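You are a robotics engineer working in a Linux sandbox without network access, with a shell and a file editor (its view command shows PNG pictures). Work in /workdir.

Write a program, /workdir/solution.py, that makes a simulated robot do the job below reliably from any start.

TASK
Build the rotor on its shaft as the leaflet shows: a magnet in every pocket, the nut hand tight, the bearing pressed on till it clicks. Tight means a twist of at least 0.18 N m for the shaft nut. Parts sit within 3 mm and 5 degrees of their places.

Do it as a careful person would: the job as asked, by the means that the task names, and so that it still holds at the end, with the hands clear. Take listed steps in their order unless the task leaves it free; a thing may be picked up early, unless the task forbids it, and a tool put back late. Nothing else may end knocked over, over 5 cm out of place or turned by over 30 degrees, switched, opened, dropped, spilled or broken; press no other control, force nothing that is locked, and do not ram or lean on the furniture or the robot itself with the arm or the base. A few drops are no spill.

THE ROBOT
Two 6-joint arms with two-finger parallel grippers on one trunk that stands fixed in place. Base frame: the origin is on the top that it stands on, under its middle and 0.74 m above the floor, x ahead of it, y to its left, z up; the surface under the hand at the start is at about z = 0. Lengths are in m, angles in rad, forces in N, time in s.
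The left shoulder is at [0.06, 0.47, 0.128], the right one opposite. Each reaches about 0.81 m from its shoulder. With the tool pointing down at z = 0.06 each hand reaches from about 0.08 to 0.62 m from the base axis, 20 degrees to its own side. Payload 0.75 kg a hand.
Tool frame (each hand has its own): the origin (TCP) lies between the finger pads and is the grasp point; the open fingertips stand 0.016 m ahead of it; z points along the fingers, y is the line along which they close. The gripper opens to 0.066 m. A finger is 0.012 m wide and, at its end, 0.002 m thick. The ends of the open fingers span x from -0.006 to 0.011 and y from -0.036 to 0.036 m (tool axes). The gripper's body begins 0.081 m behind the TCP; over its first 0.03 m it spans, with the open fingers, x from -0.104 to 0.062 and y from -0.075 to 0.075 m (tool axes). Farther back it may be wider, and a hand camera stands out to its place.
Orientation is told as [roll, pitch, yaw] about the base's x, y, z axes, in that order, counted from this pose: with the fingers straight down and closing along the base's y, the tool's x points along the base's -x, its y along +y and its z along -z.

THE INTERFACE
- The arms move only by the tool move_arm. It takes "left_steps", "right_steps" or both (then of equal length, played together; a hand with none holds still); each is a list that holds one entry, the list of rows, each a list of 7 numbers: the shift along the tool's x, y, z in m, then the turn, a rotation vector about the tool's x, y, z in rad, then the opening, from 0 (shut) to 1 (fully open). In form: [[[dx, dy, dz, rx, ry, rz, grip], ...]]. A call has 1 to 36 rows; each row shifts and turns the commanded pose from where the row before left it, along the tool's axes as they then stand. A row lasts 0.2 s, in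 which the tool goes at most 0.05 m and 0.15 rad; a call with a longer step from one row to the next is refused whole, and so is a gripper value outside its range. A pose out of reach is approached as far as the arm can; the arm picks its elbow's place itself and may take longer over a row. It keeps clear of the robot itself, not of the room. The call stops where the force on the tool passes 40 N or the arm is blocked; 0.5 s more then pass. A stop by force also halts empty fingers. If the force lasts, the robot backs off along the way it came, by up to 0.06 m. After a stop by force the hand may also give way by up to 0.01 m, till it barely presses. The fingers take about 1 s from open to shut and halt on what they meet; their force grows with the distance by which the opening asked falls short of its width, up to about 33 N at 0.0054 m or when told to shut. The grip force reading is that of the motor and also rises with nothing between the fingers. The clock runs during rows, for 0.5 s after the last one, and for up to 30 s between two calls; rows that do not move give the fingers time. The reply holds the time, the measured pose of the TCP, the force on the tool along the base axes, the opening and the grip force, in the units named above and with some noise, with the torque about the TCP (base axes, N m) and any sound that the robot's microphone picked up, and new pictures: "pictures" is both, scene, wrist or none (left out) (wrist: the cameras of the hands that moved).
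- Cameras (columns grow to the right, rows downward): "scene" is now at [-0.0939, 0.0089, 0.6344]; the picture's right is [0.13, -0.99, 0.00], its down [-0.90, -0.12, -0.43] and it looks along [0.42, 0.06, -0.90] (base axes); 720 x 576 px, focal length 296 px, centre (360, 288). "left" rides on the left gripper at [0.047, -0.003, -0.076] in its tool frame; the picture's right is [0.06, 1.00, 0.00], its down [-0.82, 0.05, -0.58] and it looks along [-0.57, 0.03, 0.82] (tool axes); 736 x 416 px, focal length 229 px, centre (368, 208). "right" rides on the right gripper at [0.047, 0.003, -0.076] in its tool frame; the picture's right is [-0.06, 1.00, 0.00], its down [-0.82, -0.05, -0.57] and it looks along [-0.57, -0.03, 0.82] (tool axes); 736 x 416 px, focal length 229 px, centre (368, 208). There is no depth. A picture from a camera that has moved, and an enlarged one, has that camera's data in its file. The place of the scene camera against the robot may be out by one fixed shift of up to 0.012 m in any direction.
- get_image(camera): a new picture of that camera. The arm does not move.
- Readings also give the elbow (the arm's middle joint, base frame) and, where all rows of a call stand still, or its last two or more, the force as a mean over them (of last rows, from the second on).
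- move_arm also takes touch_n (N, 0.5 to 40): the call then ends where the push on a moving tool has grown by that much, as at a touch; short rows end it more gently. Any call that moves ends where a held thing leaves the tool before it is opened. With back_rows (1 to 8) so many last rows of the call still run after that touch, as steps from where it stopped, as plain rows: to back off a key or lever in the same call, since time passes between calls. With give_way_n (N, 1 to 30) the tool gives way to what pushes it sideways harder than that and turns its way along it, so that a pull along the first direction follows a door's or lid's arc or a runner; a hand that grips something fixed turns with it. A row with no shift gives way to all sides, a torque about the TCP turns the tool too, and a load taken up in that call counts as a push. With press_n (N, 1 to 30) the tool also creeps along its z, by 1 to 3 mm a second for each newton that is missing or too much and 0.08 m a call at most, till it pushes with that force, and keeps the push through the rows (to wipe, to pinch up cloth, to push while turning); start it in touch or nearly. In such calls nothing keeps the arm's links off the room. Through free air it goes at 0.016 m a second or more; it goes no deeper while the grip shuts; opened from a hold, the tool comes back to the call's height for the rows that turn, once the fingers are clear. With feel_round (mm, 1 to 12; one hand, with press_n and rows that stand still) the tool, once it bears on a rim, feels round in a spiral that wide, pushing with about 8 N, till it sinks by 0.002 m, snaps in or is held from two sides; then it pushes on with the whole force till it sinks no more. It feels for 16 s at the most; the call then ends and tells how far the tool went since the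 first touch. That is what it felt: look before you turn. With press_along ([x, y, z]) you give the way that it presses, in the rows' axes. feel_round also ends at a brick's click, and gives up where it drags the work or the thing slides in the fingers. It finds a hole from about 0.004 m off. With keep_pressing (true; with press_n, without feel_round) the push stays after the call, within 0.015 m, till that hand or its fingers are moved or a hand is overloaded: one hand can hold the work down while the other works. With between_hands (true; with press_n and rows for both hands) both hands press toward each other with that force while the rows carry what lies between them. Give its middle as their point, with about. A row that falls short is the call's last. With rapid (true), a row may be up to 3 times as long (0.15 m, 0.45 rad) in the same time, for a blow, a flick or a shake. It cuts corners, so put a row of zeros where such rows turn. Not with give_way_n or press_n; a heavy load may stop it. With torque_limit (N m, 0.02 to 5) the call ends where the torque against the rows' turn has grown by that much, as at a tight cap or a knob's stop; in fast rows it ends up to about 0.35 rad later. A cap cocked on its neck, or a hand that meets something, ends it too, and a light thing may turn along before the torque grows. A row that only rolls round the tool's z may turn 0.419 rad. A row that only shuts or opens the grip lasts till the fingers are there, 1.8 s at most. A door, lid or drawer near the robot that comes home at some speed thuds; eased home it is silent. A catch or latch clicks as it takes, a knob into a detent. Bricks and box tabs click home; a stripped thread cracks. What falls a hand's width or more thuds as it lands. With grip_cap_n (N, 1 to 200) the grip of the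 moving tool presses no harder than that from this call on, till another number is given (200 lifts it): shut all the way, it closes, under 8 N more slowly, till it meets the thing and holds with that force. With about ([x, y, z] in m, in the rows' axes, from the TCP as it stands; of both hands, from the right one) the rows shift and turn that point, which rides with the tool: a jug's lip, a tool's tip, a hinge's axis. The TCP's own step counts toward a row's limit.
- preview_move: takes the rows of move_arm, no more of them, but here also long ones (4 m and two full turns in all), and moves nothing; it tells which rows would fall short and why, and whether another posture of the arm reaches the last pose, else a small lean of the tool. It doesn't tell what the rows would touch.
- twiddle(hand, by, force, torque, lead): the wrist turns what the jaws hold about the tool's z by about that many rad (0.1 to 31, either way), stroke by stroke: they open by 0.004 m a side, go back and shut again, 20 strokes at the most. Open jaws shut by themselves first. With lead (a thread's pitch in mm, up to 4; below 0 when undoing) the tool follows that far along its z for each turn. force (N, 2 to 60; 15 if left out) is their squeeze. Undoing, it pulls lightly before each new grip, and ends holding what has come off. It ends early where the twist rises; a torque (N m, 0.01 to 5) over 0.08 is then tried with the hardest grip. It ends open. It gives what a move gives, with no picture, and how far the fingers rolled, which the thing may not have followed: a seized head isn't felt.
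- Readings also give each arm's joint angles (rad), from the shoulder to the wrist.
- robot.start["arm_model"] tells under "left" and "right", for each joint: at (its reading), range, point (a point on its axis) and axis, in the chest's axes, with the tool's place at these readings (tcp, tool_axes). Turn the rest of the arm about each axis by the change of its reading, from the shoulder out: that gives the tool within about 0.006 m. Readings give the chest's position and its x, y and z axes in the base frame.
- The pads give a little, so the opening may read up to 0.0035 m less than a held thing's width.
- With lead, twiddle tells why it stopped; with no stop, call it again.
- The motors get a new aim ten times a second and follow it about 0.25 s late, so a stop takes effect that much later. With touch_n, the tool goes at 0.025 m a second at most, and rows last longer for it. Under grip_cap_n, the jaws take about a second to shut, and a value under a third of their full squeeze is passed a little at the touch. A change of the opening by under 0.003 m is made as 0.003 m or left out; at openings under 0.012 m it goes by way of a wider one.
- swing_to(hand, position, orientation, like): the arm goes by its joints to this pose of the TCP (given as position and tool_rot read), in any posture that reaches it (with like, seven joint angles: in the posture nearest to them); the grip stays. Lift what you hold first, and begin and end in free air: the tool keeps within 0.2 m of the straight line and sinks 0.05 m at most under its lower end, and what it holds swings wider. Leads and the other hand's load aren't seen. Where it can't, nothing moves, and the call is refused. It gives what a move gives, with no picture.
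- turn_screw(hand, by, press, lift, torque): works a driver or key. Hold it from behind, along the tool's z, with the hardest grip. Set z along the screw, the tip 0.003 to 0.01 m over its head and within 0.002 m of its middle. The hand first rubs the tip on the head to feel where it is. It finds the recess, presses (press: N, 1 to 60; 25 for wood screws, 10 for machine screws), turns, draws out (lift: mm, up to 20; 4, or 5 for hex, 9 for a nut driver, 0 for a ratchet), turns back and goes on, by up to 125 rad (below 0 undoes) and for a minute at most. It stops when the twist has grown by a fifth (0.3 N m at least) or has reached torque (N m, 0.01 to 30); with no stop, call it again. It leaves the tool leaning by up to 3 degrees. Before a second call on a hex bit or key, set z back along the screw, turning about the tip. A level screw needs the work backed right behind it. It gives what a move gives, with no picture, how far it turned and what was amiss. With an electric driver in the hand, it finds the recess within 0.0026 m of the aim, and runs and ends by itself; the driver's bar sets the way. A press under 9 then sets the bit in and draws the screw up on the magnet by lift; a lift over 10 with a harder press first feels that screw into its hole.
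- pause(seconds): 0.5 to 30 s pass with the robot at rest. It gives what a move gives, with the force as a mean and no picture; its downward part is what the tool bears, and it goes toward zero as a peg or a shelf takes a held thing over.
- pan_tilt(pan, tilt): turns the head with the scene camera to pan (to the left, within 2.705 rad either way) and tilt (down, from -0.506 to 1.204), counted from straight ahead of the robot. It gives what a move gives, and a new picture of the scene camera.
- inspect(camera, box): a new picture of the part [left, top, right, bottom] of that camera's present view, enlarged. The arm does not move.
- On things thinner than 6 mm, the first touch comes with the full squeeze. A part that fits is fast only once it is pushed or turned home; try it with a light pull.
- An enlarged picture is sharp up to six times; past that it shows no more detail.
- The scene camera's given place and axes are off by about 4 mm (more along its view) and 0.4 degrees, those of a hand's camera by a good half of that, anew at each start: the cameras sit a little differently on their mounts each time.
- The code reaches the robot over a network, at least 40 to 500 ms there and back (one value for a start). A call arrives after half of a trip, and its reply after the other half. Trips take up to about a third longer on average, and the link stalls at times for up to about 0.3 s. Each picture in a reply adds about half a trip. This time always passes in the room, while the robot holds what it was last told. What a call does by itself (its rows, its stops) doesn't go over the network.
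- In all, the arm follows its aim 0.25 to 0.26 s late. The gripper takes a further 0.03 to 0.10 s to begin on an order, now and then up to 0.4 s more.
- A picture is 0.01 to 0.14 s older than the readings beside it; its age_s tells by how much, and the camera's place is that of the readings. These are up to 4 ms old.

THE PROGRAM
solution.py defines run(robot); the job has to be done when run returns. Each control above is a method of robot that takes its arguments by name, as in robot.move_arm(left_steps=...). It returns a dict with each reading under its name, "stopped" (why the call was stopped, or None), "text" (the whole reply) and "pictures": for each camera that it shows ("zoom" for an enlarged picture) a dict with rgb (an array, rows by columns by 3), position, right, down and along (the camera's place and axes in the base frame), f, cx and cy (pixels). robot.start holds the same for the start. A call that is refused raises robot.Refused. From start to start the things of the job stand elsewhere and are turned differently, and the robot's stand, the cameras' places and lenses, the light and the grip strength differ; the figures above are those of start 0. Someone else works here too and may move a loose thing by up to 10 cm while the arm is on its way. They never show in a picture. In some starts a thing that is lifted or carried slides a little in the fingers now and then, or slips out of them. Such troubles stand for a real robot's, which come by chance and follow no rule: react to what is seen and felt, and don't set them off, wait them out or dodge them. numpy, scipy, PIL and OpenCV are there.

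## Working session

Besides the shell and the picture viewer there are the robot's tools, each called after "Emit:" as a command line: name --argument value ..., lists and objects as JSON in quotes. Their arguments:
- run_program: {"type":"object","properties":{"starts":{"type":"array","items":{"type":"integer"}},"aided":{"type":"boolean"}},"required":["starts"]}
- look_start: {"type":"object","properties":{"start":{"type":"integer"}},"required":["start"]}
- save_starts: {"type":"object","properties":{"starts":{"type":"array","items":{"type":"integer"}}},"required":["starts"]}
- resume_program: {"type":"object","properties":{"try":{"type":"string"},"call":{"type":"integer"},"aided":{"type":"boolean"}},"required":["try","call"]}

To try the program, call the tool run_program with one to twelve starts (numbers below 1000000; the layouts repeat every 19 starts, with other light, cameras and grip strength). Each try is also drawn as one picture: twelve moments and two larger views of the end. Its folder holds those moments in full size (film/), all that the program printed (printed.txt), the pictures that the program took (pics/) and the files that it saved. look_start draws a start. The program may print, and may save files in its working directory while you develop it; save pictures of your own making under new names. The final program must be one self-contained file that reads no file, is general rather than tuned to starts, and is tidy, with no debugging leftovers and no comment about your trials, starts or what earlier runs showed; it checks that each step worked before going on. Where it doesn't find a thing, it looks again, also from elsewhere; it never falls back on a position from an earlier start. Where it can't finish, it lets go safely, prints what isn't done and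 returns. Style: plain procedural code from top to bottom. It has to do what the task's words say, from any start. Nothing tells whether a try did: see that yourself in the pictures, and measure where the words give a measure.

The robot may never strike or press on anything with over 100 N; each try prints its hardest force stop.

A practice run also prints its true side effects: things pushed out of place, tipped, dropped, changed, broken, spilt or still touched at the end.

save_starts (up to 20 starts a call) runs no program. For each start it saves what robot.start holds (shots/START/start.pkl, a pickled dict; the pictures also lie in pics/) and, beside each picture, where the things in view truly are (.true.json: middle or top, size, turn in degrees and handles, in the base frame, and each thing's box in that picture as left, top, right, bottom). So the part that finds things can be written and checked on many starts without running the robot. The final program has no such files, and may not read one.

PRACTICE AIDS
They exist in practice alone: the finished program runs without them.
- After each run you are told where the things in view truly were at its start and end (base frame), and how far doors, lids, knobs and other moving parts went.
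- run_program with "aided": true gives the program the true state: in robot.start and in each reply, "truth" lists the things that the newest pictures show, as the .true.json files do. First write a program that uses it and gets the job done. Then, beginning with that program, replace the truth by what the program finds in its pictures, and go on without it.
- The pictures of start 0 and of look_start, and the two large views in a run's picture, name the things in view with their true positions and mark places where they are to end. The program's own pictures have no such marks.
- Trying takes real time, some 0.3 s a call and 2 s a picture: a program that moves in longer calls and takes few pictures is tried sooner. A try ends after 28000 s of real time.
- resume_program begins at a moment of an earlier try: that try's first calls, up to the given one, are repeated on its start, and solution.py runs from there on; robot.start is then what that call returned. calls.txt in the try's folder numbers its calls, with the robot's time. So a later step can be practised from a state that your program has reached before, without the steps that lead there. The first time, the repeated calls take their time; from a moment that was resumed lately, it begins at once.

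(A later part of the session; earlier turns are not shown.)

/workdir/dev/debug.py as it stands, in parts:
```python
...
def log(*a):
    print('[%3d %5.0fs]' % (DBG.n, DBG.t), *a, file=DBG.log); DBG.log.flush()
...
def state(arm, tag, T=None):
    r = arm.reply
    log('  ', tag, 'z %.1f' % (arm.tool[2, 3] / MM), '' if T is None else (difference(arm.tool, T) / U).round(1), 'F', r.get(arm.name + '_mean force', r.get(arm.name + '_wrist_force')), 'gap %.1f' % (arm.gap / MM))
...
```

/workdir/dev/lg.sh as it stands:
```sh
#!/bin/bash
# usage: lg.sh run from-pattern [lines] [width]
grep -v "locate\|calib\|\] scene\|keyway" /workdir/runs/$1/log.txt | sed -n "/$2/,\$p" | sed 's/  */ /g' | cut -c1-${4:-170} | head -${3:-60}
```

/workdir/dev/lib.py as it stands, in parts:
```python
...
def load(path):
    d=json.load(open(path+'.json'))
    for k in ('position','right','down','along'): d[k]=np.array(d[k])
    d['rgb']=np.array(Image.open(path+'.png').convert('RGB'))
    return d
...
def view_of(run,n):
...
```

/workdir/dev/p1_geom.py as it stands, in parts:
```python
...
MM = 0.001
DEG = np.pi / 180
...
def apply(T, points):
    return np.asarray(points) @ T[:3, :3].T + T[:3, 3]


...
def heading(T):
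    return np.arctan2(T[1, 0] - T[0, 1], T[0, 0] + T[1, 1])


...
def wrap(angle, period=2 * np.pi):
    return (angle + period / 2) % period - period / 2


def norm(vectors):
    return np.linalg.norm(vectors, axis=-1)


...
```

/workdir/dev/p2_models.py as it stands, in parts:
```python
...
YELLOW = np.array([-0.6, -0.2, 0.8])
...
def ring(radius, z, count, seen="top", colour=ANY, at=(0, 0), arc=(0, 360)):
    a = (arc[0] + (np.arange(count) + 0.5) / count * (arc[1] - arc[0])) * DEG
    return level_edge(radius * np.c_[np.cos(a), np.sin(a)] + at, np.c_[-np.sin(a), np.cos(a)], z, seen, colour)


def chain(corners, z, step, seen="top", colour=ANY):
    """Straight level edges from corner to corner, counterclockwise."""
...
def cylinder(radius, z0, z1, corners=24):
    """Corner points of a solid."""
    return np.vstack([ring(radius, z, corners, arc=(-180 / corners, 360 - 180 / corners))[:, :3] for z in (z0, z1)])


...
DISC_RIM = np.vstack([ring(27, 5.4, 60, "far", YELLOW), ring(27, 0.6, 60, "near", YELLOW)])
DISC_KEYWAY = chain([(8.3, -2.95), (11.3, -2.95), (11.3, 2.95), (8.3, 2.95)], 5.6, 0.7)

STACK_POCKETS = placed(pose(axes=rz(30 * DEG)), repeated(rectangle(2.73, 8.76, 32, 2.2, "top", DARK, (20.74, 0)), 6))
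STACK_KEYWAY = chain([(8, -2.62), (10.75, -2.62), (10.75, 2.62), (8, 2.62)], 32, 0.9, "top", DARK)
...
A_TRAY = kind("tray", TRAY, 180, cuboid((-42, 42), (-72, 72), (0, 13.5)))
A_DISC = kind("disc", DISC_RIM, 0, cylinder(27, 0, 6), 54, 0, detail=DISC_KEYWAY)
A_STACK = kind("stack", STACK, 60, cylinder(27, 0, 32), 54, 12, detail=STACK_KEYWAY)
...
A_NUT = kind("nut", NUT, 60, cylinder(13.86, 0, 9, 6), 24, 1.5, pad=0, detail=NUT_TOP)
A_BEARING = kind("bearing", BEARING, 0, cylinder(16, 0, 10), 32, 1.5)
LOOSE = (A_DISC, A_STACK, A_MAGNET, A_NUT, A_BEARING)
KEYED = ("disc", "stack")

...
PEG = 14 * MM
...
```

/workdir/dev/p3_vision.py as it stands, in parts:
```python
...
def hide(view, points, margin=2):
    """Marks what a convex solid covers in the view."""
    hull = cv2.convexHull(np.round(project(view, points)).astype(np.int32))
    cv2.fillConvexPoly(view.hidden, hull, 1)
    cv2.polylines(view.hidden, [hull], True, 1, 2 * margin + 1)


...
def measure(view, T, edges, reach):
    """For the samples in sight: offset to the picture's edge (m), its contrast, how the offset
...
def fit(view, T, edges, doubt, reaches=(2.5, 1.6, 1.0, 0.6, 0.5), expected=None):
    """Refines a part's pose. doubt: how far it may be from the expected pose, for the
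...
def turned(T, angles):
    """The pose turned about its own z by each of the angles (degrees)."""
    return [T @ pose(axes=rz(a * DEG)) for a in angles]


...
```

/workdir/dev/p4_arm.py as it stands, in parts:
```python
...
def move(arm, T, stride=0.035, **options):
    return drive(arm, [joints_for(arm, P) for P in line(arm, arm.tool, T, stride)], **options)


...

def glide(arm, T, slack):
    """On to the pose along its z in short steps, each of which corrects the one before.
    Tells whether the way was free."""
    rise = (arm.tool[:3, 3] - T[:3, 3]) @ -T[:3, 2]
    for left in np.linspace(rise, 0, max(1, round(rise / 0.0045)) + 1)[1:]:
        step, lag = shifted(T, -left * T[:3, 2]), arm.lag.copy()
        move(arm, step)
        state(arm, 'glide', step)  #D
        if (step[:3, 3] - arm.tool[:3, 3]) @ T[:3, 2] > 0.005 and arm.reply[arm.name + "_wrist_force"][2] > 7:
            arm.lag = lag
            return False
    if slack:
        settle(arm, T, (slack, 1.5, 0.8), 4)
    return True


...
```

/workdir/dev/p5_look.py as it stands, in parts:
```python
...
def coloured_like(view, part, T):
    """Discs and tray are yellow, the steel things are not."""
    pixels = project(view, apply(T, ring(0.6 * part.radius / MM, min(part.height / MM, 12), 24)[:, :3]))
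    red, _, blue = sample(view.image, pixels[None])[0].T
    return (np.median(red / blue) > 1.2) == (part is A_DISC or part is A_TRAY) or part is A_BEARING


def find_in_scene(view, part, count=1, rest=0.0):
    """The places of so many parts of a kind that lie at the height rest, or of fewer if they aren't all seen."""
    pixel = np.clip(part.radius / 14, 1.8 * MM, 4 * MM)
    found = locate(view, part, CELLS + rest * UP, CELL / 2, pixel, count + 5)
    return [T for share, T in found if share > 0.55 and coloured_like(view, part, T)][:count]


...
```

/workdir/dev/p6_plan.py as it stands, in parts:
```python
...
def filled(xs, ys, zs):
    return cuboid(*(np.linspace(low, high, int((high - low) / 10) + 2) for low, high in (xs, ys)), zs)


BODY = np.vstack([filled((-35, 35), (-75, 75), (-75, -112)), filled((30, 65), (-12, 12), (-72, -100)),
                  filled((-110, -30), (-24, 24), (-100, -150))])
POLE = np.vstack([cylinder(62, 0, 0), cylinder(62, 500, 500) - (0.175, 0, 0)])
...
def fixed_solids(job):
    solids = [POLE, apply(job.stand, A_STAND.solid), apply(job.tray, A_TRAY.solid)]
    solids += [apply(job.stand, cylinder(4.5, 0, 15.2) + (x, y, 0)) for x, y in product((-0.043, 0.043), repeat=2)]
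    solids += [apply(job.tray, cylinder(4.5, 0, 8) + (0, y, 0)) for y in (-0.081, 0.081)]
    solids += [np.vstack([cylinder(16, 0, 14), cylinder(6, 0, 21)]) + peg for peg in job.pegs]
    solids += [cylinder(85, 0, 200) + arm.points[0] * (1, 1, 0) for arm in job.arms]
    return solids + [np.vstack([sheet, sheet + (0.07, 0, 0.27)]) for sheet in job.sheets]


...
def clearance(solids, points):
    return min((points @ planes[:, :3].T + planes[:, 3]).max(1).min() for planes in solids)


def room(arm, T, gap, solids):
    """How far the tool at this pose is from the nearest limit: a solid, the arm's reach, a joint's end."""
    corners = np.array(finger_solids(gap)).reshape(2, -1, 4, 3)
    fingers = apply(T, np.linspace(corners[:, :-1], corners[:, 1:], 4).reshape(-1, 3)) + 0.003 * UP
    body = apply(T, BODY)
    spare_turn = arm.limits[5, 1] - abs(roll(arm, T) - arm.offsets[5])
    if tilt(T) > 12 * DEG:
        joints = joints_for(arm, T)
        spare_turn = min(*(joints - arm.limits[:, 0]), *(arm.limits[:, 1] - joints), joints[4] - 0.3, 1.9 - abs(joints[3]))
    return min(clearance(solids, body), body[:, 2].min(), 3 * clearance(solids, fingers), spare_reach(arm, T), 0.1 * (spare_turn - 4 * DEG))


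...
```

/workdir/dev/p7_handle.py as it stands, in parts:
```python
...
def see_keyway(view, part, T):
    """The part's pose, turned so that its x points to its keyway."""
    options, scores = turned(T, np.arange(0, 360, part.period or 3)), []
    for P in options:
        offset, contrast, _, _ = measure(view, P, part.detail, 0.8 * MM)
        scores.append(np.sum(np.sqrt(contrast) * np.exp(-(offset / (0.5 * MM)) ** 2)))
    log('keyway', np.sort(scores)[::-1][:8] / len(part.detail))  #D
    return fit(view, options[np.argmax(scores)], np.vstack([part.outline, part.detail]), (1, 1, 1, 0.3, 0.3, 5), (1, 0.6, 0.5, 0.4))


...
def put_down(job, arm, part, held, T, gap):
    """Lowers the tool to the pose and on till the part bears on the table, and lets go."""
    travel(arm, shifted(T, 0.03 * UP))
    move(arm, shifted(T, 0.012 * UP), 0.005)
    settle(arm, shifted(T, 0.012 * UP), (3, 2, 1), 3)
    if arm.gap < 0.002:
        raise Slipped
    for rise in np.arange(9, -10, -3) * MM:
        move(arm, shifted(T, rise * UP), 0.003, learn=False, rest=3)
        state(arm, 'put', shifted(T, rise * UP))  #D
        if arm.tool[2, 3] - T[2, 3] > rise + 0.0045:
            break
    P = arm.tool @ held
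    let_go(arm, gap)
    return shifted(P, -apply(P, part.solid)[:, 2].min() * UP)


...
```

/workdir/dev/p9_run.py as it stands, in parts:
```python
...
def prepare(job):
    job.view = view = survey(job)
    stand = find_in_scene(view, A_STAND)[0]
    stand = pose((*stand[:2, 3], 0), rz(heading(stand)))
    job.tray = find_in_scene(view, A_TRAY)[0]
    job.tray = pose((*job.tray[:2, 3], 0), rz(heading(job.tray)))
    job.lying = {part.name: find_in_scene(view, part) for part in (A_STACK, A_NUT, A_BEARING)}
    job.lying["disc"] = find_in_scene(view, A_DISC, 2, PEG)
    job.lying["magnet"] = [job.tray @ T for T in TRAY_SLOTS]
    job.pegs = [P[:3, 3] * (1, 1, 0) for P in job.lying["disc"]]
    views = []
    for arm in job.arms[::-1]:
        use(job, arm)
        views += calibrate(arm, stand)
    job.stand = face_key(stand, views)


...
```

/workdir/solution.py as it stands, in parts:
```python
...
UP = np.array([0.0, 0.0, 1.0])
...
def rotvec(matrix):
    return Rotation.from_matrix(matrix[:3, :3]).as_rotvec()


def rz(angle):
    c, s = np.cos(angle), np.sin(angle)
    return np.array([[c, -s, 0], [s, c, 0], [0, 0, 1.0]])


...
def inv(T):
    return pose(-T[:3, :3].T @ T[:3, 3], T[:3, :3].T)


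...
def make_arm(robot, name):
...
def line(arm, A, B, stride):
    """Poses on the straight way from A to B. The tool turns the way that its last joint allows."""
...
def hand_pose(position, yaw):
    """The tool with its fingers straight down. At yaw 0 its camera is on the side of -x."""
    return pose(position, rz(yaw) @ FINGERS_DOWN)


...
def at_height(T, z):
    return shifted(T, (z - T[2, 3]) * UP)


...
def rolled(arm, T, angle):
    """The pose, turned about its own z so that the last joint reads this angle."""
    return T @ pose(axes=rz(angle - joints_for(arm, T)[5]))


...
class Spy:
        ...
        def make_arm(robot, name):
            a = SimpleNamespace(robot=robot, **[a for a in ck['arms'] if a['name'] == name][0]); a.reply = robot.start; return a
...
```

View /workdir/start0/pics/000_scene.png

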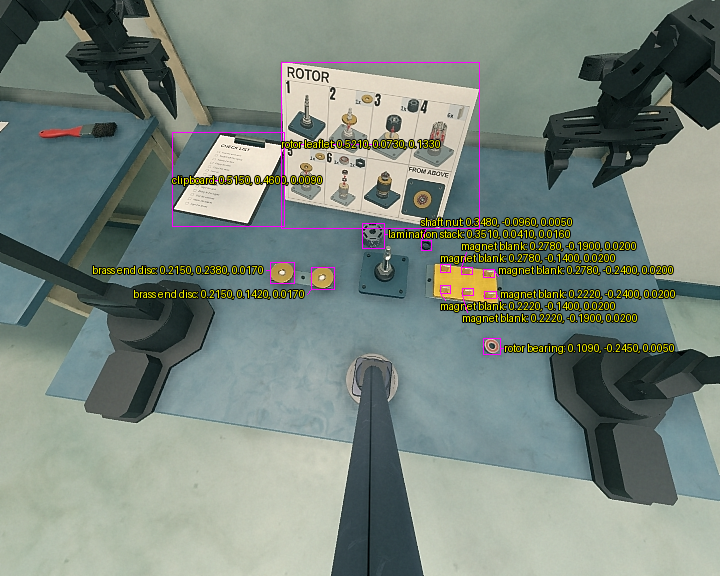

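```bash
cd /workdir; cat > tmp/t14.py <<'E'
exec(open('/workdir/dev/lib.py').read())
import re
K=[(8.0,-2.9),(10.95,-2.9),(10.95,2.9),(8.0,2.9)]
key=np.vstack([chain(K,5.45,0.5,'near',-YELLOW),chain(K,0.26,0.5,'far',-YELLOW)])
bore=np.vstack([ring(8.33,5.45,30,'near',-YELLOW,arc=(25,335)),ring(8.33,0.26,30,'far',-YELLOW,arc=(25,335))])
cases=[]
for run in ['021_start2','021_start6','021_start8']:
    for l in open('runs/%s/log.txt'%run):
        m=re.match(r'\[ *(\d+).*(lying|held) disc.*TRUE \[.*\] (\S+)',l)
        if m: cases.append((run,int(m[1]),m[2],float(m[3])-90))
for run,n,k,yaw in cases:
    v,m=view_of(run,n); T=max(m['items'],key=lambda i:i[0][0])[1]
    tool=m['arm']['tool']
    if k=='held': v.hidden[:]=0; v.camera=tool@m['arm']['mount']; T=tool@T
    T=fit(v,T,DISC_RIM,(1,1,2,0.3,0.3,5),(1,.7,.5,.4))
    options=turned(T,np.arange(0,360,3)); out=[]
    def sc(E,P):
        o,c,_,_=measure(v,P,E,0.8*MM); return np.sum(np.sqrt(c)*np.exp(-(o/(0.5*MM))**2))/max(len(o),1)
    S=np.array([[sc(E,P) for P in options] for E in (DISC_KEYWAY,key,bore)])
    for s in (S[0],S[1],S[0]+S[1],S[0]+S[1]+4*S[2]):
        b=s.argmax(); far=np.abs(wrap((np.arange(120)-b)*3*DEG))>12*DEG
        out.append('%6.1f %.2f/%.2f'%(wrap(heading(options[b])-yaw*DEG)/DEG,s[b],s[far].max()))
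    T=fit(v,options[(S[0]+S[1]).argmax()],np.vstack([DISC_RIM,bore,key]),(1,1,1,0.3,0.3,5),(0.8,0.6,.5,.4))
    print(run,n,k,' | '.join(out),'fine %.1f'%(wrap(heading(T)-yaw*DEG)/DEG))
E
python3 tmp/t14.py
```

```text
021_start2 34 lying   -2.0 2.93/1.27 |   -2.0 2.40/1.07 |   -2.0 5.33/2.34 |   -2.0 16.23/13.51 fine -0.2
021_start2 39 lying   -2.0 2.21/1.99 |   -2.0 2.61/0.74 |   -2.0 4.82/2.73 |   -2.0 15.12/12.62 fine 0.1
021_start2 44 held   -0.1 3.01/1.66 |    2.9 2.16/0.84 |   -0.1 5.01/2.21 |   -0.1 14.51/11.67 fine -0.4
021_start2 49 held   -3.5 2.78/2.04 |   -0.5 2.73/1.83 |   -0.5 5.40/2.96 |   -0.5 14.79/12.37 fine -1.7
021_start2 424 lying    1.0 1.79/1.29 |    1.0 2.23/0.73 |    1.0 4.02/1.33 |    1.0 14.68/11.90 fine 0.8
021_start2 433 lying    1.0 2.67/1.60 |   -2.0 2.68/0.82 |   -2.0 5.29/1.79 |   -2.0 16.58/12.65 fine -0.9
021_start6 32 lying    1.0 3.91/1.73 |   -2.0 2.94/1.13 |   -2.0 6.85/2.48 |    1.0 17.05/13.19 fine -0.9
021_start6 38 lying   -2.0 3.34/1.37 |    1.0 2.92/1.26 |   -2.0 5.81/2.16 |   -2.0 15.68/12.06 fine -0.5
021_start6 42 held   -1.7 3.17/1.50 |    1.3 2.75/1.91 |   -1.7 5.52/2.78 |   -1.7 13.50/10.89 fine -0.9
021_start6 47 held   -1.1 3.97/2.84 |   -1.1 2.73/1.77 |   -1.1 6.70/3.76 |   -1.1 16.43/13.59 fine -0.9
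021_start6 410 lying    3.0 3.73/1.63 |   -0.0 3.22/1.22 |   -3.0 6.56/2.86 |   -3.0 18.03/14.15 fine -1.2
021_start6 414 lying    3.0 3.88/1.24 |    0.0 2.80/1.11 |    3.0 6.16/2.11 |    3.0 18.33/14.10 fine -0.8
021_start6 418 held    1.9 3.55/1.27 |   -1.1 2.47/1.64 |    1.9 5.77/2.91 |    1.9 16.96/13.40 fine -1.6
021_start6 423 held    1.7 4.40/2.35 |   -1.3 2.32/1.48 |    1.7 6.31/3.19 |    1.7 16.33/13.25 fine -1.1
021_start8 34 lying   -2.0 4.87/1.67 |    1.0 2.34/1.24 |   -2.0 6.32/2.55 |   -2.0 17.93/14.12 fine 0.7
021_start8 40 lying    4.0 5.46/2.24 |    1.0 1.85/1.44 |    1.0 6.76/2.45 |    4.0 18.05/14.05 fine 0.4
021_start8 45 held    0.6 5.37/2.35 |    0.6 1.86/1.25 |    0.6 7.23/2.98 |    0.6 17.66/13.39 fine 0.0
```

```bash
cd /workdir; grep -n ">>" runs/021_start*/log.txt | cut -c1-330 | head -40; grep -rl "preview_move" runs/*/calls.txt | head
```

```text
runs/021_start2/log.txt:306:[428   616s]    >> move_arm ["left hand out of reach, approached as far as the arm can: row 3 (row 3: the arm would meet the robot's body; short by 0.007 m and 0.0 rad)"]
runs/021_start2/log.txt:307:[429   616s]    >> move_arm ["left hand out of reach, approached as far as the arm can: row 1 (row 1: the arm would meet the robot's body; short by 0.017 m and 0.017 rad)"]
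runs/021_start2/log.txt:308:[430   617s]    >> move_arm ["left hand out of reach, approached as far as the arm can: row 1 (row 1: the arm would meet the robot's body; short by 0.015 m and 0.017 rad)"]
runs/021_start2/log.txt:309:[431   618s]    >> move_arm ["left hand out of reach, approached as far as the arm can: row 1 (row 1: the arm would meet the robot's body; short by 0.015 m and 0.017 rad)"]
runs/021_start2/log.txt:310:[432   619s]    >> move_arm ["left hand out of reach, approached as far as the arm can: row 1 (row 1: the arm would meet the robot's body; short by 0.014 m and 0.017 rad)"]
runs/021_start2/log.txt:314:[434   620s]    >> move_arm ["left hand out of reach, approached as far as the arm can: row 1 (row 1: the arm would meet the robot's body; short by 0.006 m and 0.052 rad)"]
runs/021_start2/log.txt:316:[435   620s]    >> move_arm ["left hand out of reach, approached as far as the arm can: row 1 (row 1: the arm would meet the robot's body; short by 0.01 m and 0.052 rad)"]
runs/021_start2/log.txt:318:[436   621s]    >> move_arm ["left hand out of reach, approached as far as the arm can: row 1 (row 1: the arm would meet the robot's body; short by 0.013 m and 0.052 rad)"]
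runs/021_start2/log.txt:320:[437   622s]    >> move_arm ["left hand out of reach, approached as far as the arm can: row 1 (row 1: the arm would meet the robot's body; short by 0.019 m and 0.052 rad)"]
runs/021_start2/log.txt:322:[438   623s]    >> move_arm ["left hand out of reach, approached as far as the arm can: row 1 (row 1: the arm would meet the robot's body; short by 0.023 m and 0.052 rad)"]
runs/021_start2/log.txt:324:[439   624s]    >> move_arm ["left hand out of reach, approached as far as the arm can: row 1 (row 1: the arm would meet the robot's body; short by 0.028 m and 0.052 rad)"]
runs/021_start2/log.txt:326:[440   625s]    >> move_arm ["left hand out of reach, approached as far as the arm can: row 1 (row 1: the arm would meet the robot's body; short by 0.026 m and 0.052 rad)"]
runs/021_start2/log.txt:327:[441   625s]    >> move_arm ["left hand out of reach, approached as far as the arm can: row 1 (row 1: the arm would meet the robot's body; short by 0.024 m and 0.052 rad)"]
runs/021_start2/log.txt:328:[442   626s]    >> move_arm ["left hand out of reach, approached as far as the arm can: row 1 (row 1: the arm would meet the robot's body; short by 0.025 m and 0.052 rad)"]
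runs/021_start2/log.txt:329:[443   627s]    >> move_arm ["left hand out of reach, approached as far as the arm can: row 1 (row 1: the arm would meet the robot's body; short by 0.028 m and 0.052 rad)"]
runs/021_start8/log.txt:35:[ 47   100s]    >> move_arm ['stopped in row 5 (left hand): the held thing left the tool; the commanded pose is now the measured one']
runs/005_start0/calls.txt
runs/009_start0/calls.txt
runs/009_start12/calls.txt
```

```bash
cd /workdir; dev/lg.sh 021_start2 "===== second disc" 50 200; python3 - <<'E'
import pickle,numpy as np
np.set_printoptions(precision=3,suppress=True)
s=pickle.load(open('/workdir/shots/0/start.pkl','rb'))
for k,v in s['arm_model']['left'].items(): print(k,np.array(v))
print([k for k in s])
E
```

```text
[420 601s] ===== second disc checkpoint 420
[424 608s] lying disc 0.96 [111.6 330.6 13.6 0. 0.2] TRUE [115 338 17] -40.0
[428 616s] >> move_arm ["left hand out of reach, approached as far as the arm can: row 3 (row 3: the arm would meet the robot's body; short by 0.007 m and 0.0 rad)"]
[429 616s] >> move_arm ["left hand out of reach, approached as far as the arm can: row 1 (row 1: the arm would meet the robot's body; short by 0.017 m and 0.017 rad)"]
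[430 617s] >> move_arm ["left hand out of reach, approached as far as the arm can: row 1 (row 1: the arm would meet the robot's body; short by 0.015 m and 0.017 rad)"]
[431 618s] >> move_arm ["left hand out of reach, approached as far as the arm can: row 1 (row 1: the arm would meet the robot's body; short by 0.015 m and 0.017 rad)"]
[432 619s] >> move_arm ["left hand out of reach, approached as far as the arm can: row 1 (row 1: the arm would meet the robot's body; short by 0.014 m and 0.017 rad)"]
[433 619s] lying disc 0.96 [112.7 330.8 13.3 -0. 0.2] TRUE [115 338 17] -40.0
[434 620s] >> move_arm ["left hand out of reach, approached as far as the arm can: row 1 (row 1: the arm would meet the robot's body; short by 0.006 m and 0.052 rad)"]
[434 620s] glide z 56.1 [-1.1 -1. 4.4 0.1 -0.5 2.5] F [-0.3, -0.3, 1.5] gap 65.9
[435 620s] >> move_arm ["left hand out of reach, approached as far as the arm can: row 1 (row 1: the arm would meet the robot's body; short by 0.01 m and 0.052 rad)"]
[435 620s] glide z 56.0 [-1.2 -0.9 8.7 0.1 -0.5 2.5] F [0.5, -0.4, 0.1] gap 65.9
[436 621s] >> move_arm ["left hand out of reach, approached as far as the arm can: row 1 (row 1: the arm would meet the robot's body; short by 0.013 m and 0.052 rad)"]
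[436 621s] glide z 55.9 [-1.1 -0.9 13. 0.1 -0.5 2.5] F [-0.1, -0.4, 0.3] gap 65.9
[437 622s] >> move_arm ["left hand out of reach, approached as far as the arm can: row 1 (row 1: the arm would meet the robot's body; short by 0.019 m and 0.052 rad)"]
[437 622s] glide z 55.9 [-1.1 -0.8 17.4 0.1 -0.5 2.5] F [-0.1, 0.3, 1.3] gap 65.9
[438 623s] >> move_arm ["left hand out of reach, approached as far as the arm can: row 1 (row 1: the arm would meet the robot's body; short by 0.023 m and 0.052 rad)"]
[438 623s] glide z 55.8 [-1.2 -0.7 21.8 0.1 -0.5 2.5] F [0.1, -0.1, 1.2] gap 65.9
[439 624s] >> move_arm ["left hand out of reach, approached as far as the arm can: row 1 (row 1: the arm would meet the robot's body; short by 0.028 m and 0.052 rad)"]
[439 624s] glide z 55.7 [-1.2 -0.6 26.1 0.1 -0.5 2.7] F [0.2, 0.1, 1.0] gap 65.9
[440 625s] >> move_arm ["left hand out of reach, approached as far as the arm can: row 1 (row 1: the arm would meet the robot's body; short by 0.026 m and 0.052 rad)"]
[441 625s] >> move_arm ["left hand out of reach, approached as far as the arm can: row 1 (row 1: the arm would meet the robot's body; short by 0.024 m and 0.052 rad)"]
[442 626s] >> move_arm ["left hand out of reach, approached as far as the arm can: row 1 (row 1: the arm would meet the robot's body; short by 0.025 m and 0.052 rad)"]
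[443 627s] >> move_arm ["left hand out of reach, approached as far as the arm can: row 1 (row 1: the arm would meet the robot's body; short by 0.028 m and 0.052 rad)"]
[443 627s] settled z 55.6 [-1.4 -0.3 26. 0.1 -0.5 2.7] F [-0.8, 0.6, 2.3] gap 65.9
[444 629s] shut z 55.4 [-1.5 -0.1 25.8 0.3 -0.4 2.7] F [0.06, 0.27, 0.44] gap 0.0
at [-0.003 -0.058  0.     1.498  0.002  1.717 -0.003]
range [[-3.054  3.054]
 [-1.815  1.222]
 [ 0.     0.   ]
 [ 0.035  3.107]
 [-3.054  3.054]
 [-1.833  2.199]
 [-3.054  3.054]]
point [[ 0.06   0.47  -0.048]
 [ 0.06   0.47   0.   ]
 [ 0.06   0.47   0.   ]
 [ 0.102  0.47   0.303]
 [ 0.3    0.471  0.329]
 [ 0.399  0.471  0.342]
 [ 0.398  0.471  0.238]]
axis [[ 0.     0.    -1.   ]
 [-0.003  1.     0.   ]
 [ 0.     0.     0.   ]
 [-0.003  1.     0.   ]
 [-0.991 -0.003 -0.131]
 [-0.003  1.    -0.002]
 [ 0.015  0.002  1.   ]]
slides [False False False False False False False]
tcp [0.397 0.471 0.143]
tool_axes [[-1.    -0.001  0.014]
 [-0.001  1.    -0.002]
 [-0.014 -0.002 -1.   ]]
['stopped', 'text', 'time_s', 'left_position', 'left_tool_rot', 'left_wrist_force', 'left_ft_torque', 'left_finger_gap', 'left_gripper_force', 'left_joint angles', 'left_elbow', 'right_position', 'right_tool_rot', 'right_wrist_force', 'right_ft_torque', 'right_finger_gap', 'right_gripper_force', 'right_joint angles', 'right_elbow', 'chest position', 'chest axes', 'head pan, tilt', 'pictures', 'arm_model']
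```

```bash
cd /workdir; grep -h "preview_move" runs/009_start0/calls.txt runs/005_start0/calls.txt | head -5 | cut -c1-400; grep -h -i "preview\|would\|posture" runs/009_start0/printed.txt runs/005_start0/printed.txt runs/009_start0/log.txt 2>/dev/null | head -12 | cut -c1-400; python3 - <<'E'
import json,glob,numpy as np
for s in range(19):
    t=json.load(open(glob.glob('/workdir/shots/%d/pics/*scene.true.json'%s)[0]))
    t=t if isinstance(t,list) else t.get('things',t)
    d={}
    for e in t:
        n=e['name']; c=np.round(np.array(e.get('centre',e.get('top')))[:2]*1000).astype(int)
        d.setdefault(n,[]).append(c)
    out=[]
    for n,v in d.items():
        if 'magnet' in n: out.append('mag%s'%(np.mean(v,0).round().astype(int),))
        else: out.append(n.split()[-1][:5]+''.join(str(c) for c in v))
    print(s,' '.join(out))
E
```

```text
53 96.5 s preview_move
54 96.8 s preview_move
55 97.1 s preview_move
56 97.5 s preview_move
57 97.8 s preview_move
right hand would fall short: row 1 (row 1: joint 5 at its end (1 is at the shoulder); short by 0.166 m and 0.0 rad; no clear posture reaches the last pose from here)
[ 53    96s]    >> preview_move None ['right hand would fall short: row 1 (row 1: joint 6 at its end (1 is at the shoulder); short by 0.199 m and 1.274 rad; another posture of the arm reaches the last pose)']
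[ 54    96s]    >> preview_move None ['right hand would fall short: row 1 (row 1: joint 6 at its end (1 is at the shoulder); short by 0.214 m and 1.326 rad; no clear posture reaches the last pose from here; it does with the tool turned by [-0.192, 0.192, 0.0] rad about the base axes)']
[ 55    96s]    >> preview_move None ['right hand would fall short: row 1 (row 1: joint 6 at its end (1 is at the shoulder); short by 0.23 m and 1.379 rad; no clear posture reaches the last pose from here; it does with the tool turned by [0.524, 0.0, 0.0] rad about the base axes)']
[ 56    96s]    >> preview_move None ['right hand would fall short: row 1 (row 1: joint 6 at its end (1 is at the shoulder); short by 0.243 m and 1.431 rad; no clear posture reaches the last pose from here)']
[ 57    96s]    >> preview_move None ['right hand would fall short: row 1 (row 1: joint 6 at its end (1 is at the shoulder); short by 0.256 m and 1.466 rad; no clear posture reaches the last pose from here)']
[ 58    96s]    >> preview_move None ['right hand would fall short: row 1 (row 1: joint 6 at its end (1 is at the shoulder); short by 0.191 m and 1.274 rad; another posture of the arm reaches the last pose)']
[ 59    96s]    >> preview_move None ['right hand would fall short: row 1 (row 1: joint 6 at its end (1 is at the shoulder); short by 0.205 m and 1.326 rad; another posture of the arm reaches the last pose)']
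[ 60    96s]    >> preview_move None ['right hand would fall short: row 1 (row 1: joint 6 at its end (1 is at the shoulder); short by 0.222 m and 1.379 rad; no clear posture reaches the last pose from here; it does with the tool turned by [0.0, 0.262, 0.0] rad about the base axes)']
[ 61    96s]    >> preview_move None ['right hand would fall short: row 1 (row 1: joint 6 at its end (1 is at the shoulder); short by 0.235 m and 1.414 rad; no clear posture reaches the last pose from here; it does with the tool turned by [0.524, 0.0, 0.0] rad about the base axes)']
[ 62    96s]    >> preview_move None ['right hand would fall short: row 1 (row 1: joint 6 at its end (1 is at the shoulder); short by 0.249 m and 1.466 rad; no clear posture reaches the last pose from here)']
[ 63    96s]    >> preview_move None ['right hand would fall short: row 1 (row 1: joint 6 at its end (1 is at the shoulder); short by 0.187 m and 1.274 rad; another posture of the arm reaches the last pose)']
0 stack[351  41] disc[215 142][215 238] mag[ 250 -190] nut[348 -96] beari[ 109 -245] clipb[515 460] leafl[521  73]
1 stack[375 -94] disc[215 142][215 238] mag[ 250 -190] nut[375 137] beari[ 61 -94] clipb[515 460] leafl[525  -9]
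2 stack[249 264] disc[114 240][115 338] mag[150 -90] nut[ 107 -213] beari[255  38] leafl[430  22] clipb[415 560]
3 stack[286 175] disc[165 142][167 238] mag[ 200 -190] nut[ 360 -293] beari[319  57] leafl[513 -37]
4 stack[266 173] disc[115  92][114 186] mag[ 150 -240] nut[   5 -171] beari[ 210 -387] leafl[ 405 -131] clipb[415 410]
5 stack[314 156] disc[215 142][215 238] mag[ 250 -190] nut[ 377 -166] beari[111 -39] leafl[539 -92]
6 stack[322 294] disc[215 192][215 288] mag[ 250 -140] nut[169  38] beari[ 92 -17] leafl[513 -41]
7 stack[298 124] disc[164 194][167 287] mag[ 200 -140] nut[ 302 -104] beari[89 -1] leafl[486  44]
8 stack[316  62] disc[165  92][165 188] mag[ 200 -240] nut[ 282 -114] beari[280 -17] leafl[ 477 -124] clipb[465 410]
9 stack[207 169] disc[115  92][115 188] mag[ 150 -240] nut[ 259 -305] beari[217  19] leafl[ 412 -137]
10 stack[217  71] disc[115  92][115 188] mag[ 150 -240] nut[ 232 -106] beari[  63 -128] clipb[415 410] leafl[464  -9]
11 stack[322 173] disc[213 141][215 238] mag[ 250 -190] nut[ 412 -149] beari[  58 -182] leafl[558   4]
12 stack[173 155] disc[ 65 142][ 65 240] mag[ 100 -190] nut[  2 114] beari[ 241 -244] clipb[365 460]
13 stack[206  55] disc[65 92][ 65 188] mag[ 100 -240] nut[ 211 -283] beari[ 228 -351] clipb[365 410]
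14 stack[274 128] disc[165  92][165 188] mag[ 200 -240] nut[140  22] beari[ 335 -379] clipb[465 410] leafl[452 -73]
15 stack[357  18] disc[215 142][215 238] mag[ 250 -190] nut[ 368 -286] beari[ 119 -108] leafl[535  67]
16 stack[ 18 264] disc[114 144][115 238] mag[ 150 -190] nut[206  67] beari[ 247 -266] clipb[415 460] leafl[458  41]
17 stack[283 265] disc[165 142][165 238] mag[ 200 -190] nut[272  32] beari[  19 -109] leafl[ 449 -125]
18 stack[262  49] disc[117 142][115 238] mag[ 150 -190] nut[ -24 -243] beari[ 277 -251] clipb[415 460] leafl[472  19]
```

```bash
cd /workdir; cat dev/p[1-9]_*.py | grep -v '  #D$' > solution.py; cat >> solution.py <<'E'
def run(robot):
    import re
    arm = make_arm(robot, "left"); out = open('log.txt', 'w')
    def preview(poses):
        rows, aim = [], arm.aim
        for P in poses:
            w = inv(aim) @ P; rows.append([*map(float, w[:3, 3]), *map(float, rotvec(w)), 1.0]); aim = P
        return robot.preview_move(left_steps=[rows])["text"]
    for az in (-68, -20):
        for d in (0.13, 0.145, 0.16, 0.18, 0.2, 0.22):
            res = []
            for r in range(-165, 166, 15):
                p = arm.points[0] * (1, 1, 0) + rz(az * DEG) @ (d, 0, 0)
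                T = rolled(arm, hand_pose(p + 0.2 * UP, az * DEG), r * DEG)
                far = rolled(arm, hand_pose(arm.points[0] * (1, 1, 0) + rz(az * DEG) @ (0.3, 0, 0.25), az * DEG), r * DEG)
                path = line(arm, arm.tool, far, 1)
                path = path[len(path) // 3::max(1, len(path) // 3)][:3] + [far, T] + [at_height(T, z) for z in (0.1, 0.06, 0.03, 0.017)]
                t = preview(path); print(az, d, r, len(path), t, file=out)
                rows = [int(k) - len(path) for k in re.findall(r'row (\d+):', t)]
                res.append('%2d' % (min(rows) + 5) if rows else ' .')
            print(az, d, ' '.join(res))
E
python3 -m py_compile solution.py
```

```text
(no output)
```

Emit:
run_program --starts '[2]' --aided true

```text
start 2: the program ran to its end; ended at 24 s after 276 calls; force stops 0; side effects: none; picture: runs/022_start2/film.png
truly, at the start (base frame, m): lamination stack middle [0.249, 0.264, 0.016], turned 140.0 degrees; brass end disc middle [0.114, 0.24, 0.017], turned -127.0 degrees; brass end disc middle [0.115, 0.338, 0.017], turned -40.0 degrees; magnet blank middle [0.122, -0.04, 0.02], turned -90.0 degrees; magnet blank middle [0.122, -0.09, 0.02], turned -90.0 degrees; magnet blank middle [0.122, -0.14, 0.02], turned -90.0 degrees; magnet blank middle [0.178, -0.04, 0.02], turned -90.0 degrees; magnet blank middle [0.178, -0.09, 0.02], turned -90.0 degrees; magnet blank middle [0.178, -0.14, 0.02], turned -90.0 degrees; shaft nut middle [0.107, -0.213, 0.005], turned -80.0 degrees; rotor bearing middle [0.255, 0.038, 0.005], turned -30.0 degrees; rotor leaflet middle [0.43, 0.022, 0.133], turned -92.0 degrees; clipboard middle [0.415, 0.56, 0.009], turned -95.0 degrees
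truly, at the end (base frame, m): lamination stack middle [0.249, 0.264, 0.016], turned 140.0 degrees; brass end disc middle [0.114, 0.24, 0.017], turned -127.0 degrees; brass end disc middle [0.115, 0.338, 0.017], turned -40.0 degrees; magnet blank middle [0.122, -0.04, 0.02], turned -90.0 degrees; magnet blank middle [0.122, -0.09, 0.02], turned -90.0 degrees; magnet blank middle [0.122, -0.14, 0.02], turned -90.0 degrees; magnet blank middle [0.178, -0.04, 0.02], turned -90.0 degrees; magnet blank middle [0.178, -0.09, 0.02], turned -90.0 degrees; magnet blank middle [0.178, -0.14, 0.02], turned -90.0 degrees; shaft nut middle [0.107, -0.213, 0.005], turned -80.0 degrees; rotor bearing middle [0.255, 0.038, 0.005], turned -30.0 degrees; rotor leaflet middle [0.43, 0.022, 0.133], turned -92.0 degrees; clipboard middle [0.415, 0.56, 0.009], turned -95.0 degrees
-68 0.13  4  3  3  3  3  3  3  3  3  3  3  4  4  3  3  3  3  3  3  3  3  3  4
-68 0.145  5  4  3  3  3  3  3  3  3  4  4  .  .  4  3  3  3  3  3  3  3  4  5
-68 0.16  .  .  4  4  4  4  4  4  4  .  .  .  .  .  4  4  4  4  4  4  4  .  .
-68 0.18  .  .  .  .  .  .  .  .  .  .  .  .  .  .  .  .  .  .  .  .  .  .  .
-68 0.2  .  .  .  .  .  .  .  .  .  .  .  .  .  .  .  .  .  .  .  .  .  .  .
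-68 0.22  .  .  .  .  .  .  .  .  .  .  .  .  .  .  .  .  .  .  .  .  .  .  .
-20 0.13  3  3  3  3  3  3  3  3  3  3  4  4  3  3  3  3  3  3  3  3  3  3  4
-20 0.145  5  3  3  3  3  3  3  3  3  4  .  .  4  3  3  3  3  3  3  3  3  4  5
-20 0.16  .  5  4  3  3  3  3  4  4  .  .  .  .  4  3  3  3  3  3  4  4  .  .
-20 0.18  .  .  .  .  .  .  .  .  .  .  .  .  .  .  .  5  .  .  .  .  .  .  .
-20 0.2  .  .  .  .  .  .  .  .  .  .  .  .  .  .  .  .  .  .  .  .  .  .  .
-20 0.22  .  .  .  .  .  .  .  .  .  .  .  .  .  .  .  .  .  .  .  .  .  .  .
```

```bash
cd /workdir; grep -h -B3 -A1 " put z" runs/021_start*/log.txt | sed 's/  */ /g' | cut -c1-150 | head -50; grep -h "locate\|scene" runs/021_start6/log.txt | head -14 | cut -c1-220
```

```text
[283 401s] settled z 34.5 [ 0.3 -0.4 -0.5 0. -0.1 -0.2] F [0.6, 1.78, 0.3] gap 28.9
[284 403s] shut z 34.1 [-0.6 -0.7 -0.9 -0.1 -0.3 0.2] F [0.51, 1.95, 1.01] gap 15.9
[285 403s] held magnet 0.90 0.91 [ 0.1 -0.1 0.2 -0. -0. -0.1] in hand [ 3.12 -0.05 29.6 ] at [ 118.4 -148.3 4.5 0.2 0. ] TRUE [ 122 -141 20] -90.0
[291 414s] put z 37.3 [ 0.4 -1. -1.3 -0.6 -0.1 -0. ] F [-0.01, -2.47, 0.13] gap 15.9
[292 416s] put z 36.9 [-0.3 1. 1.2 0.1 -0.2 -0.6] F [0.46, 1.04, 0.35] gap 15.9
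[293 417s] put z 34.2 [ 0. 0.6 1.6 -0.1 -0.1 -0.6] F [-0.01, 0.25, 0.91] gap 15.9
[294 419s] put z 29.9 [-0.3 0.6 0.3 -0. -0.1 -0.5] F [0.14, -0.14, 4.68] gap 15.9
[295 420s] put z 30.1 [-0.5 1.2 3.5 0.2 -0.1 -0.5] F [-0.36, -2.35, 14.01] gap 15.9
[296 422s] put z 30.0 [-0.5 1.5 6.4 0.3 -0.2 -0.5] F [0.08, -3.77, 15.22] gap 15.9
[304 439s] locate magnet ['0.97 [ 63.7 -96.5 -1.7 149.2]', '0.34 [ 52.9 -102.8 0. 58.2]', '0.13 [ 53.1 -91.5 -0. 117.1]']
--
[364 518s] settled z 36.7 [ 0.5 0.5 -0.4 -0. -0. -0.2] F [-0.16, 0.38, 1.08] gap 28.9
[365 520s] shut z 36.4 [ 0.6 0.7 -0.7 0.1 0. 0. ] F [0.1, 0.17, 4.44] gap 15.9
[366 520s] held magnet 0.77 0.79 [ 0.7 -0.2 0.7 -0. 0. -0.2] in hand [ 4.77 -0.16 30.32] at [ 173.8 -147. 6.1 0.1 0. ] TRUE [ 178 -139 20] -90.0
[372 532s] put z 39.4 [ 0. -1. 0.1 -0.1 0.2 0. ] F [0.86, 1.07, -0.11] gap 15.9
[373 534s] put z 37.1 [ 0.8 -0.5 0.7 0.2 -0.1 -0.1] F [0.3, 0.17, 1.35] gap 15.9
[374 536s] put z 35.1 [-0.1 0.7 1.7 0.3 0.2 -0.1] F [-0.56, -0.76, 0.4] gap 15.9
[375 537s] put z 32.3 [ 0.4 0.7 1.9 0.3 -0. -0.1] F [0.62, 1.14, 6.37] gap 15.9
[376 539s] put z 32.3 [ 0.5 0.9 5. 0.4 -0. -0.1] F [-0.68, -1.34, 11.32] gap 15.9
[384 555s] locate magnet ['1.00 [244.8 -74.8 -0.6 89.6]', '0.36 [234.5 -79.8 0. 8.6]', '0.23 [246.4 -84.9 0. 89.7]']
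--
[242 419s] settled z 33.6 [-0.2 0.2 -0.1 0. 0. 0.2] F [-0.09, 0.28, 0.88] gap 28.8
[243 420s] shut z 32.2 [-0.4 -0.3 -1.6 0.1 -0.1 0.2] F [0.34, 0.54, 4.14] gap 15.7
[244 420s] held magnet 0.81 0.88 [-0.2 -0.1 0.2 0. 0.2 -0.7] in hand [ 3.61 -0.08 28.93] at [ 279.1 -134.5 3.2 -0.3 0.3] TRUE [ 278 -140 20] -90.0
[250 435s] put z 39.3 [ 0.8 0.1 1.3 -0.2 -0.2 -0.1] F [0.56, 0.95, 0.39] gap 15.7
[251 436s] put z 35.2 [ 0.7 -0.2 0.3 -0.1 -0.2 -0.1] F [-0.06, 0.36, 0.83] gap 15.7
[252 438s] put z 31.1 [ 0.3 -0.9 -0.8 -0.2 -0.1 -0.1] F [0.23, 0.34, 1.0] gap 15.7
[253 440s] put z 29.3 [ 0. -0.8 0.4 -0.2 -0. -0.1] F [-0.66, -3.01, 4.08] gap 15.7
[254 442s] put z 29.1 [ 0.3 0.1 3.2 0.1 -0. -0.1] F [-0.53, -2.42, 13.72] gap 15.7
[255 444s] put z 28.8 [ 0.5 1.6 5.9 0.6 -0.2 -0.1] F [-0.94, -2.85, 15.22] gap 15.7
[263 462s] locate magnet ['0.87 [161.3 -77.8 0.7 89.4]', '0.27 [155. -84.6 0. 177.1]', '0.18 [153.1 -71.9 -0. 12. ]']
--
[310 533s] settled z 33.5 [-0.1 0.3 -0.8 -0.1 0.1 0.1] F [0.03, 0.01, -0.07] gap 28.8
[311 535s] shut z 33.7 [-0.5 0.8 -0.6 0.1 0.2 0.1] F [0.31, -0.18, 0.26] gap 15.7
[312 535s] held magnet 0.83 0.82 [ 0.2 -0.1 0.1 -0.1 -0. 0.1] in hand [ 3.14 -0.14 29.85] at [ 222. -183.9 3.9 -0.3 0.1] TRUE [ 222 -189 20] -90.0
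[318 549s] put z 37.9 [ 1. -0.7 -1. -0.3 0.1 -0. ] F [0.12, -0.13, 0.6] gap 15.7
[319 550s] put z 36.8 [ 0.6 -0. 0.9 -0.1 0.1 -0.1] F [0.33, 0.75, 0.09] gap 15.7
[320 552s] put z 32.7 [ 0.3 0.1 -0.1 0.1 0.1 -0.1] F [0.16, 0.33, 0.72] gap 15.7
[321 554s] put z 30.3 [ 0.3 -0.1 0.5 0.1 0.1 -0.1] F [0.37, -0.02, 5.58] gap 15.7
[322 556s] put z 30.4 [0.6 0.5 3.6 0.3 0. 0. ] F [-0.88, -2.76, 12.34] gap 15.7
[323 558s] put z 30.1 [0.7 1.4 6.3 0.5 0. 0. ] F [-1.15, -3.13, 15.18] gap 15.7
[331 576s] locate magnet ['0.90 [161.6 -78.1 0.7 89.8]', '0.21 [153.9 -72.1 -0. 16.7]', '0.18 [151.7 -83.5 -0.2 97.5]']
[  8     7s]   locate stand ['0.85 [252.8  55.3  -2.3  -0.5]', '0.23 [ 40.6 431.7   0.4  77.7]', '0.15 [ 242.6 -166.1   -0.9    3.6]', '0.14 [300.5 277.4  -0.8  77.1]']
[  8     7s] scene stand [array([252.8,  55.3,  -2.3,  -0.5,   0.2])] 1.6s
[  8     7s]   locate tray ['1.00 [398.  479.    0.1 174.5]', '0.84 [ 252.7 -133.9   -3.1   -0.4]', '0.60 [504.2 438.7   0.3  84.8]', '0.24 [243.8 245.9   0.    0.7]']
[  8     7s] scene tray [array([ 252.7, -133.9,   -3.1,   -0.4,    0.1])] 2.2s
[  8     7s]   locate stack ['1.00 [326.7 297.   -2.8  -5.1]', '0.32 [254.9  54.8  -0.4  36.9]', '0.25 [200.9 184.   -0.2   2.4]', '0.24 [11.  -5.7 -0.2 50.9]']
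[  8     7s] scene stack [array([326.7, 297. ,  -2.8,  -5.1,   0.1])] 4.2s
[  8     7s]   locate nut ['0.74 [ 96.4 -10.   -0.5  -0.4]', '0.69 [166.4  44.3  -0.3  50.6]', '0.47 [278.7  62.5   0.1  14.8]', '0.46 [352.1 312.2   0.1  -3.4]']
[  8     7s] scene nut [array([ 96.4, -10. ,  -0.5,  -0.4,   0. ])] 3.0s
[  8     7s]   locate bearing ['1.00 [94.9 -9.9 -1.3 -0. ]', '0.25 [269.7  59.5   0.    0. ]', '0.24 [ 217.1 -193.    -0.1    0. ]', '0.23 [168.8  43.3  -0.5  -0. ]']
[  8     7s] scene bearing [array([94.9, -9.9, -1.3, -0. ,  0.1])] 1.5s
[  8     7s]   locate disc ['1.00 [219.6 196.9  11.1   0. ]', '0.84 [220.2 292.2  11.3  -0. ]', '0.62 [334.8 302.6  13.4   0. ]', '0.32 [262.7 -86.9  14.4   0. ]']
[  8     7s] scene disc [array([219.6, 196.9,  11.1,   0. ,   0.2]), array([220.2, 292.2,  11.3,  -0. ,   0.2])] 0.5s
[ 32    67s]   locate disc ['0.98 [219.3 294.2  13.    0. ]']
[ 38    75s]   locate disc ['0.96 [218.8 294.   13.4   0. ]']
```

```bash
cd /workdir; mkdir -p dev/old/v4; cp dev/*.py dev/old/v4/; python3 - <<'E'
import re
def sub(f,a,b):
    s=open('dev/'+f).read(); assert s.count(a)==1,(f,a,s.count(a)); open('dev/'+f,'w').write(s.replace(a,b))
sub('p2_models.py','''DISC_KEYWAY = chain([(8.3, -2.95), (11.3, -2.95), (11.3, 2.95), (8.3, 2.95)], 5.6, 0.7)
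''','''DISC_NOTCH = [(8, -2.9), (10.95, -2.9), (10.95, 2.9), (8, 2.9)]
DISC_HOLE = np.vstack([edges for z, seen in ((5.45, "near"), (0.26, "far"))
                       for edges in (chain(DISC_NOTCH, z, 0.5, seen, -YELLOW), ring(8.33, z, 30, seen, -YELLOW, arc=(25, 335)))])
DISC_KEYWAY = np.vstack([DISC_HOLE[DISC_HOLE[:, 0] > 8 * MM], chain([(8.3, -2.95), (11.3, -2.95), (11.3, 2.95), (8.3, 2.95)], 5.6, 0.7)])
''')
sub('p2_models.py','54, 0, detail=DISC_KEYWAY)','54, 0, detail=DISC_HOLE)')
sub('p2_models.py','KEYED = ("disc", "stack")','KEYWAYS = {"disc": DISC_KEYWAY, "stack": STACK_KEYWAY}')
for f in ('p6_plan.py','p7_handle.py','p8_mount.py'):
    s=open('dev/'+f).read(); open('dev/'+f,'w').write(s.replace('KEYED','KEYWAYS'))
sub('p7_handle.py','measure(view, P, part.detail, 0.8 * MM)','measure(view, P, KEYWAYS[part.name], 0.8 * MM)')
sub('p7_handle.py','(1, 1, 1, 0.3, 0.3, 5), (1, 0.6, 0.5, 0.4))','(1, 1, 1, 0.3, 0.3, 5), (0.8, 0.6, 0.5, 0.4))')
sub('p7_handle.py','''        if arm.tool[2, 3] - T[2, 3] > rise + 0.0045:''','''        if arm.tool[2, 3] - T[2, 3] > rise + 0.003 or rise < 0.004 and upward_force(arm) > 4:''')
sub('p4_arm.py','''def glide(arm, T, slack):''','''def upward_force(arm):
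    return arm.reply.get(arm.name + "_mean force", arm.reply[arm.name + "_wrist_force"])[2]


def glide(arm, T, slack):''')
sub('p4_arm.py','''        move(arm, step)
        state(arm, 'glide', step)  #D
        if (step[:3, 3] - arm.tool[:3, 3]) @ T[:3, 2] > 0.005 and arm.reply[arm.name + "_wrist_force"][2] > 7:''','''        done = move(arm, step)
        state(arm, 'glide', step)  #D
        if (step[:3, 3] - arm.tool[:3, 3]) @ T[:3, 2] > 0.005 and (upward_force(arm) > 7 or not done):''')
sub('p6_plan.py','''BODY = np.vstack([filled((-35, 35), (-75, 75), (-75, -112)), filled((30, 65), (-12, 12), (-72, -100)),
                  filled((-110, -30), (-24, 24), (-100, -150))])''','''CROSSBAR = filled((-35, 35), (-75, 75), (-75, -112))
BODY = np.vstack([CROSSBAR, filled((30, 65), (-12, 12), (-72, -100)), filled((-110, -30), (-24, 24), (-100, -150))])''')
sub('p6_plan.py','cylinder(85, 0, 200) + arm','cylinder(72, 0, 200) + arm')
sub('p6_plan.py','''    return min(clearance(solids, body), body[:, 2].min(), 3''','''    from_base = norm((apply(T, CROSSBAR) - arm.shift - arm.points[0])[:, :2]).min() - 0.097
    return min(clearance(solids, body), body[:, 2].min(), from_base, 3''')
sub('p5_look.py','''    return [T for share, T in found if share > 0.55 and coloured_like(view, part, T)][:count]''','''    found = [T for share, T in found if share > 0.55 and coloured_like(view, part, T)][:count]
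    for T in found:
        hide(view, apply(T, part.solid))
    return found''')
sub('p9_run.py','''    job.lying = {part.name: find_in_scene(view, part) for part in (A_STACK, A_NUT, A_BEARING)}
    job.lying["disc"] = find_in_scene(view, A_DISC, 2, PEG)
''','''    job.lying = {"disc": find_in_scene(view, A_DISC, 2, PEG)}
    job.lying.update({part.name: find_in_scene(view, part) for part in (A_STACK, A_BEARING, A_NUT)})
''')
E
grep -n "mean force" -r runs/021_start6/printed.txt dev/debug.py | head -3; dev/build.sh
```

```text
dev/debug.py:70:    log('  ', tag, 'z %.1f' % (arm.tool[2, 3] / MM), '' if T is None else (difference(arm.tool, T) / U).round(1), 'F', r.get(arm.name + '_mean force', r.get(arm.name + '_wrist_force')), 'gap %.1f' % (arm.gap / MM))
dev/debug.py:75:    META.setdefault('drives', []).append(dict(n=DBG.n, arm=arm.name, q0=q0, a0=a0, goal=path[-1], rows=len(path), aim=inverse(arm, arm.aim), q1=arm.joints.copy(), lag=lag, learn=learn, done=r, gap=arm.gap, J=forward(arm, arm.joints)[1], w=np.r_[arm.reply.get(arm.name + '_mean force', arm.reply[arm.name + '_wrist_force']), arm.reply[arm.name + '_ft_torque']]))
```

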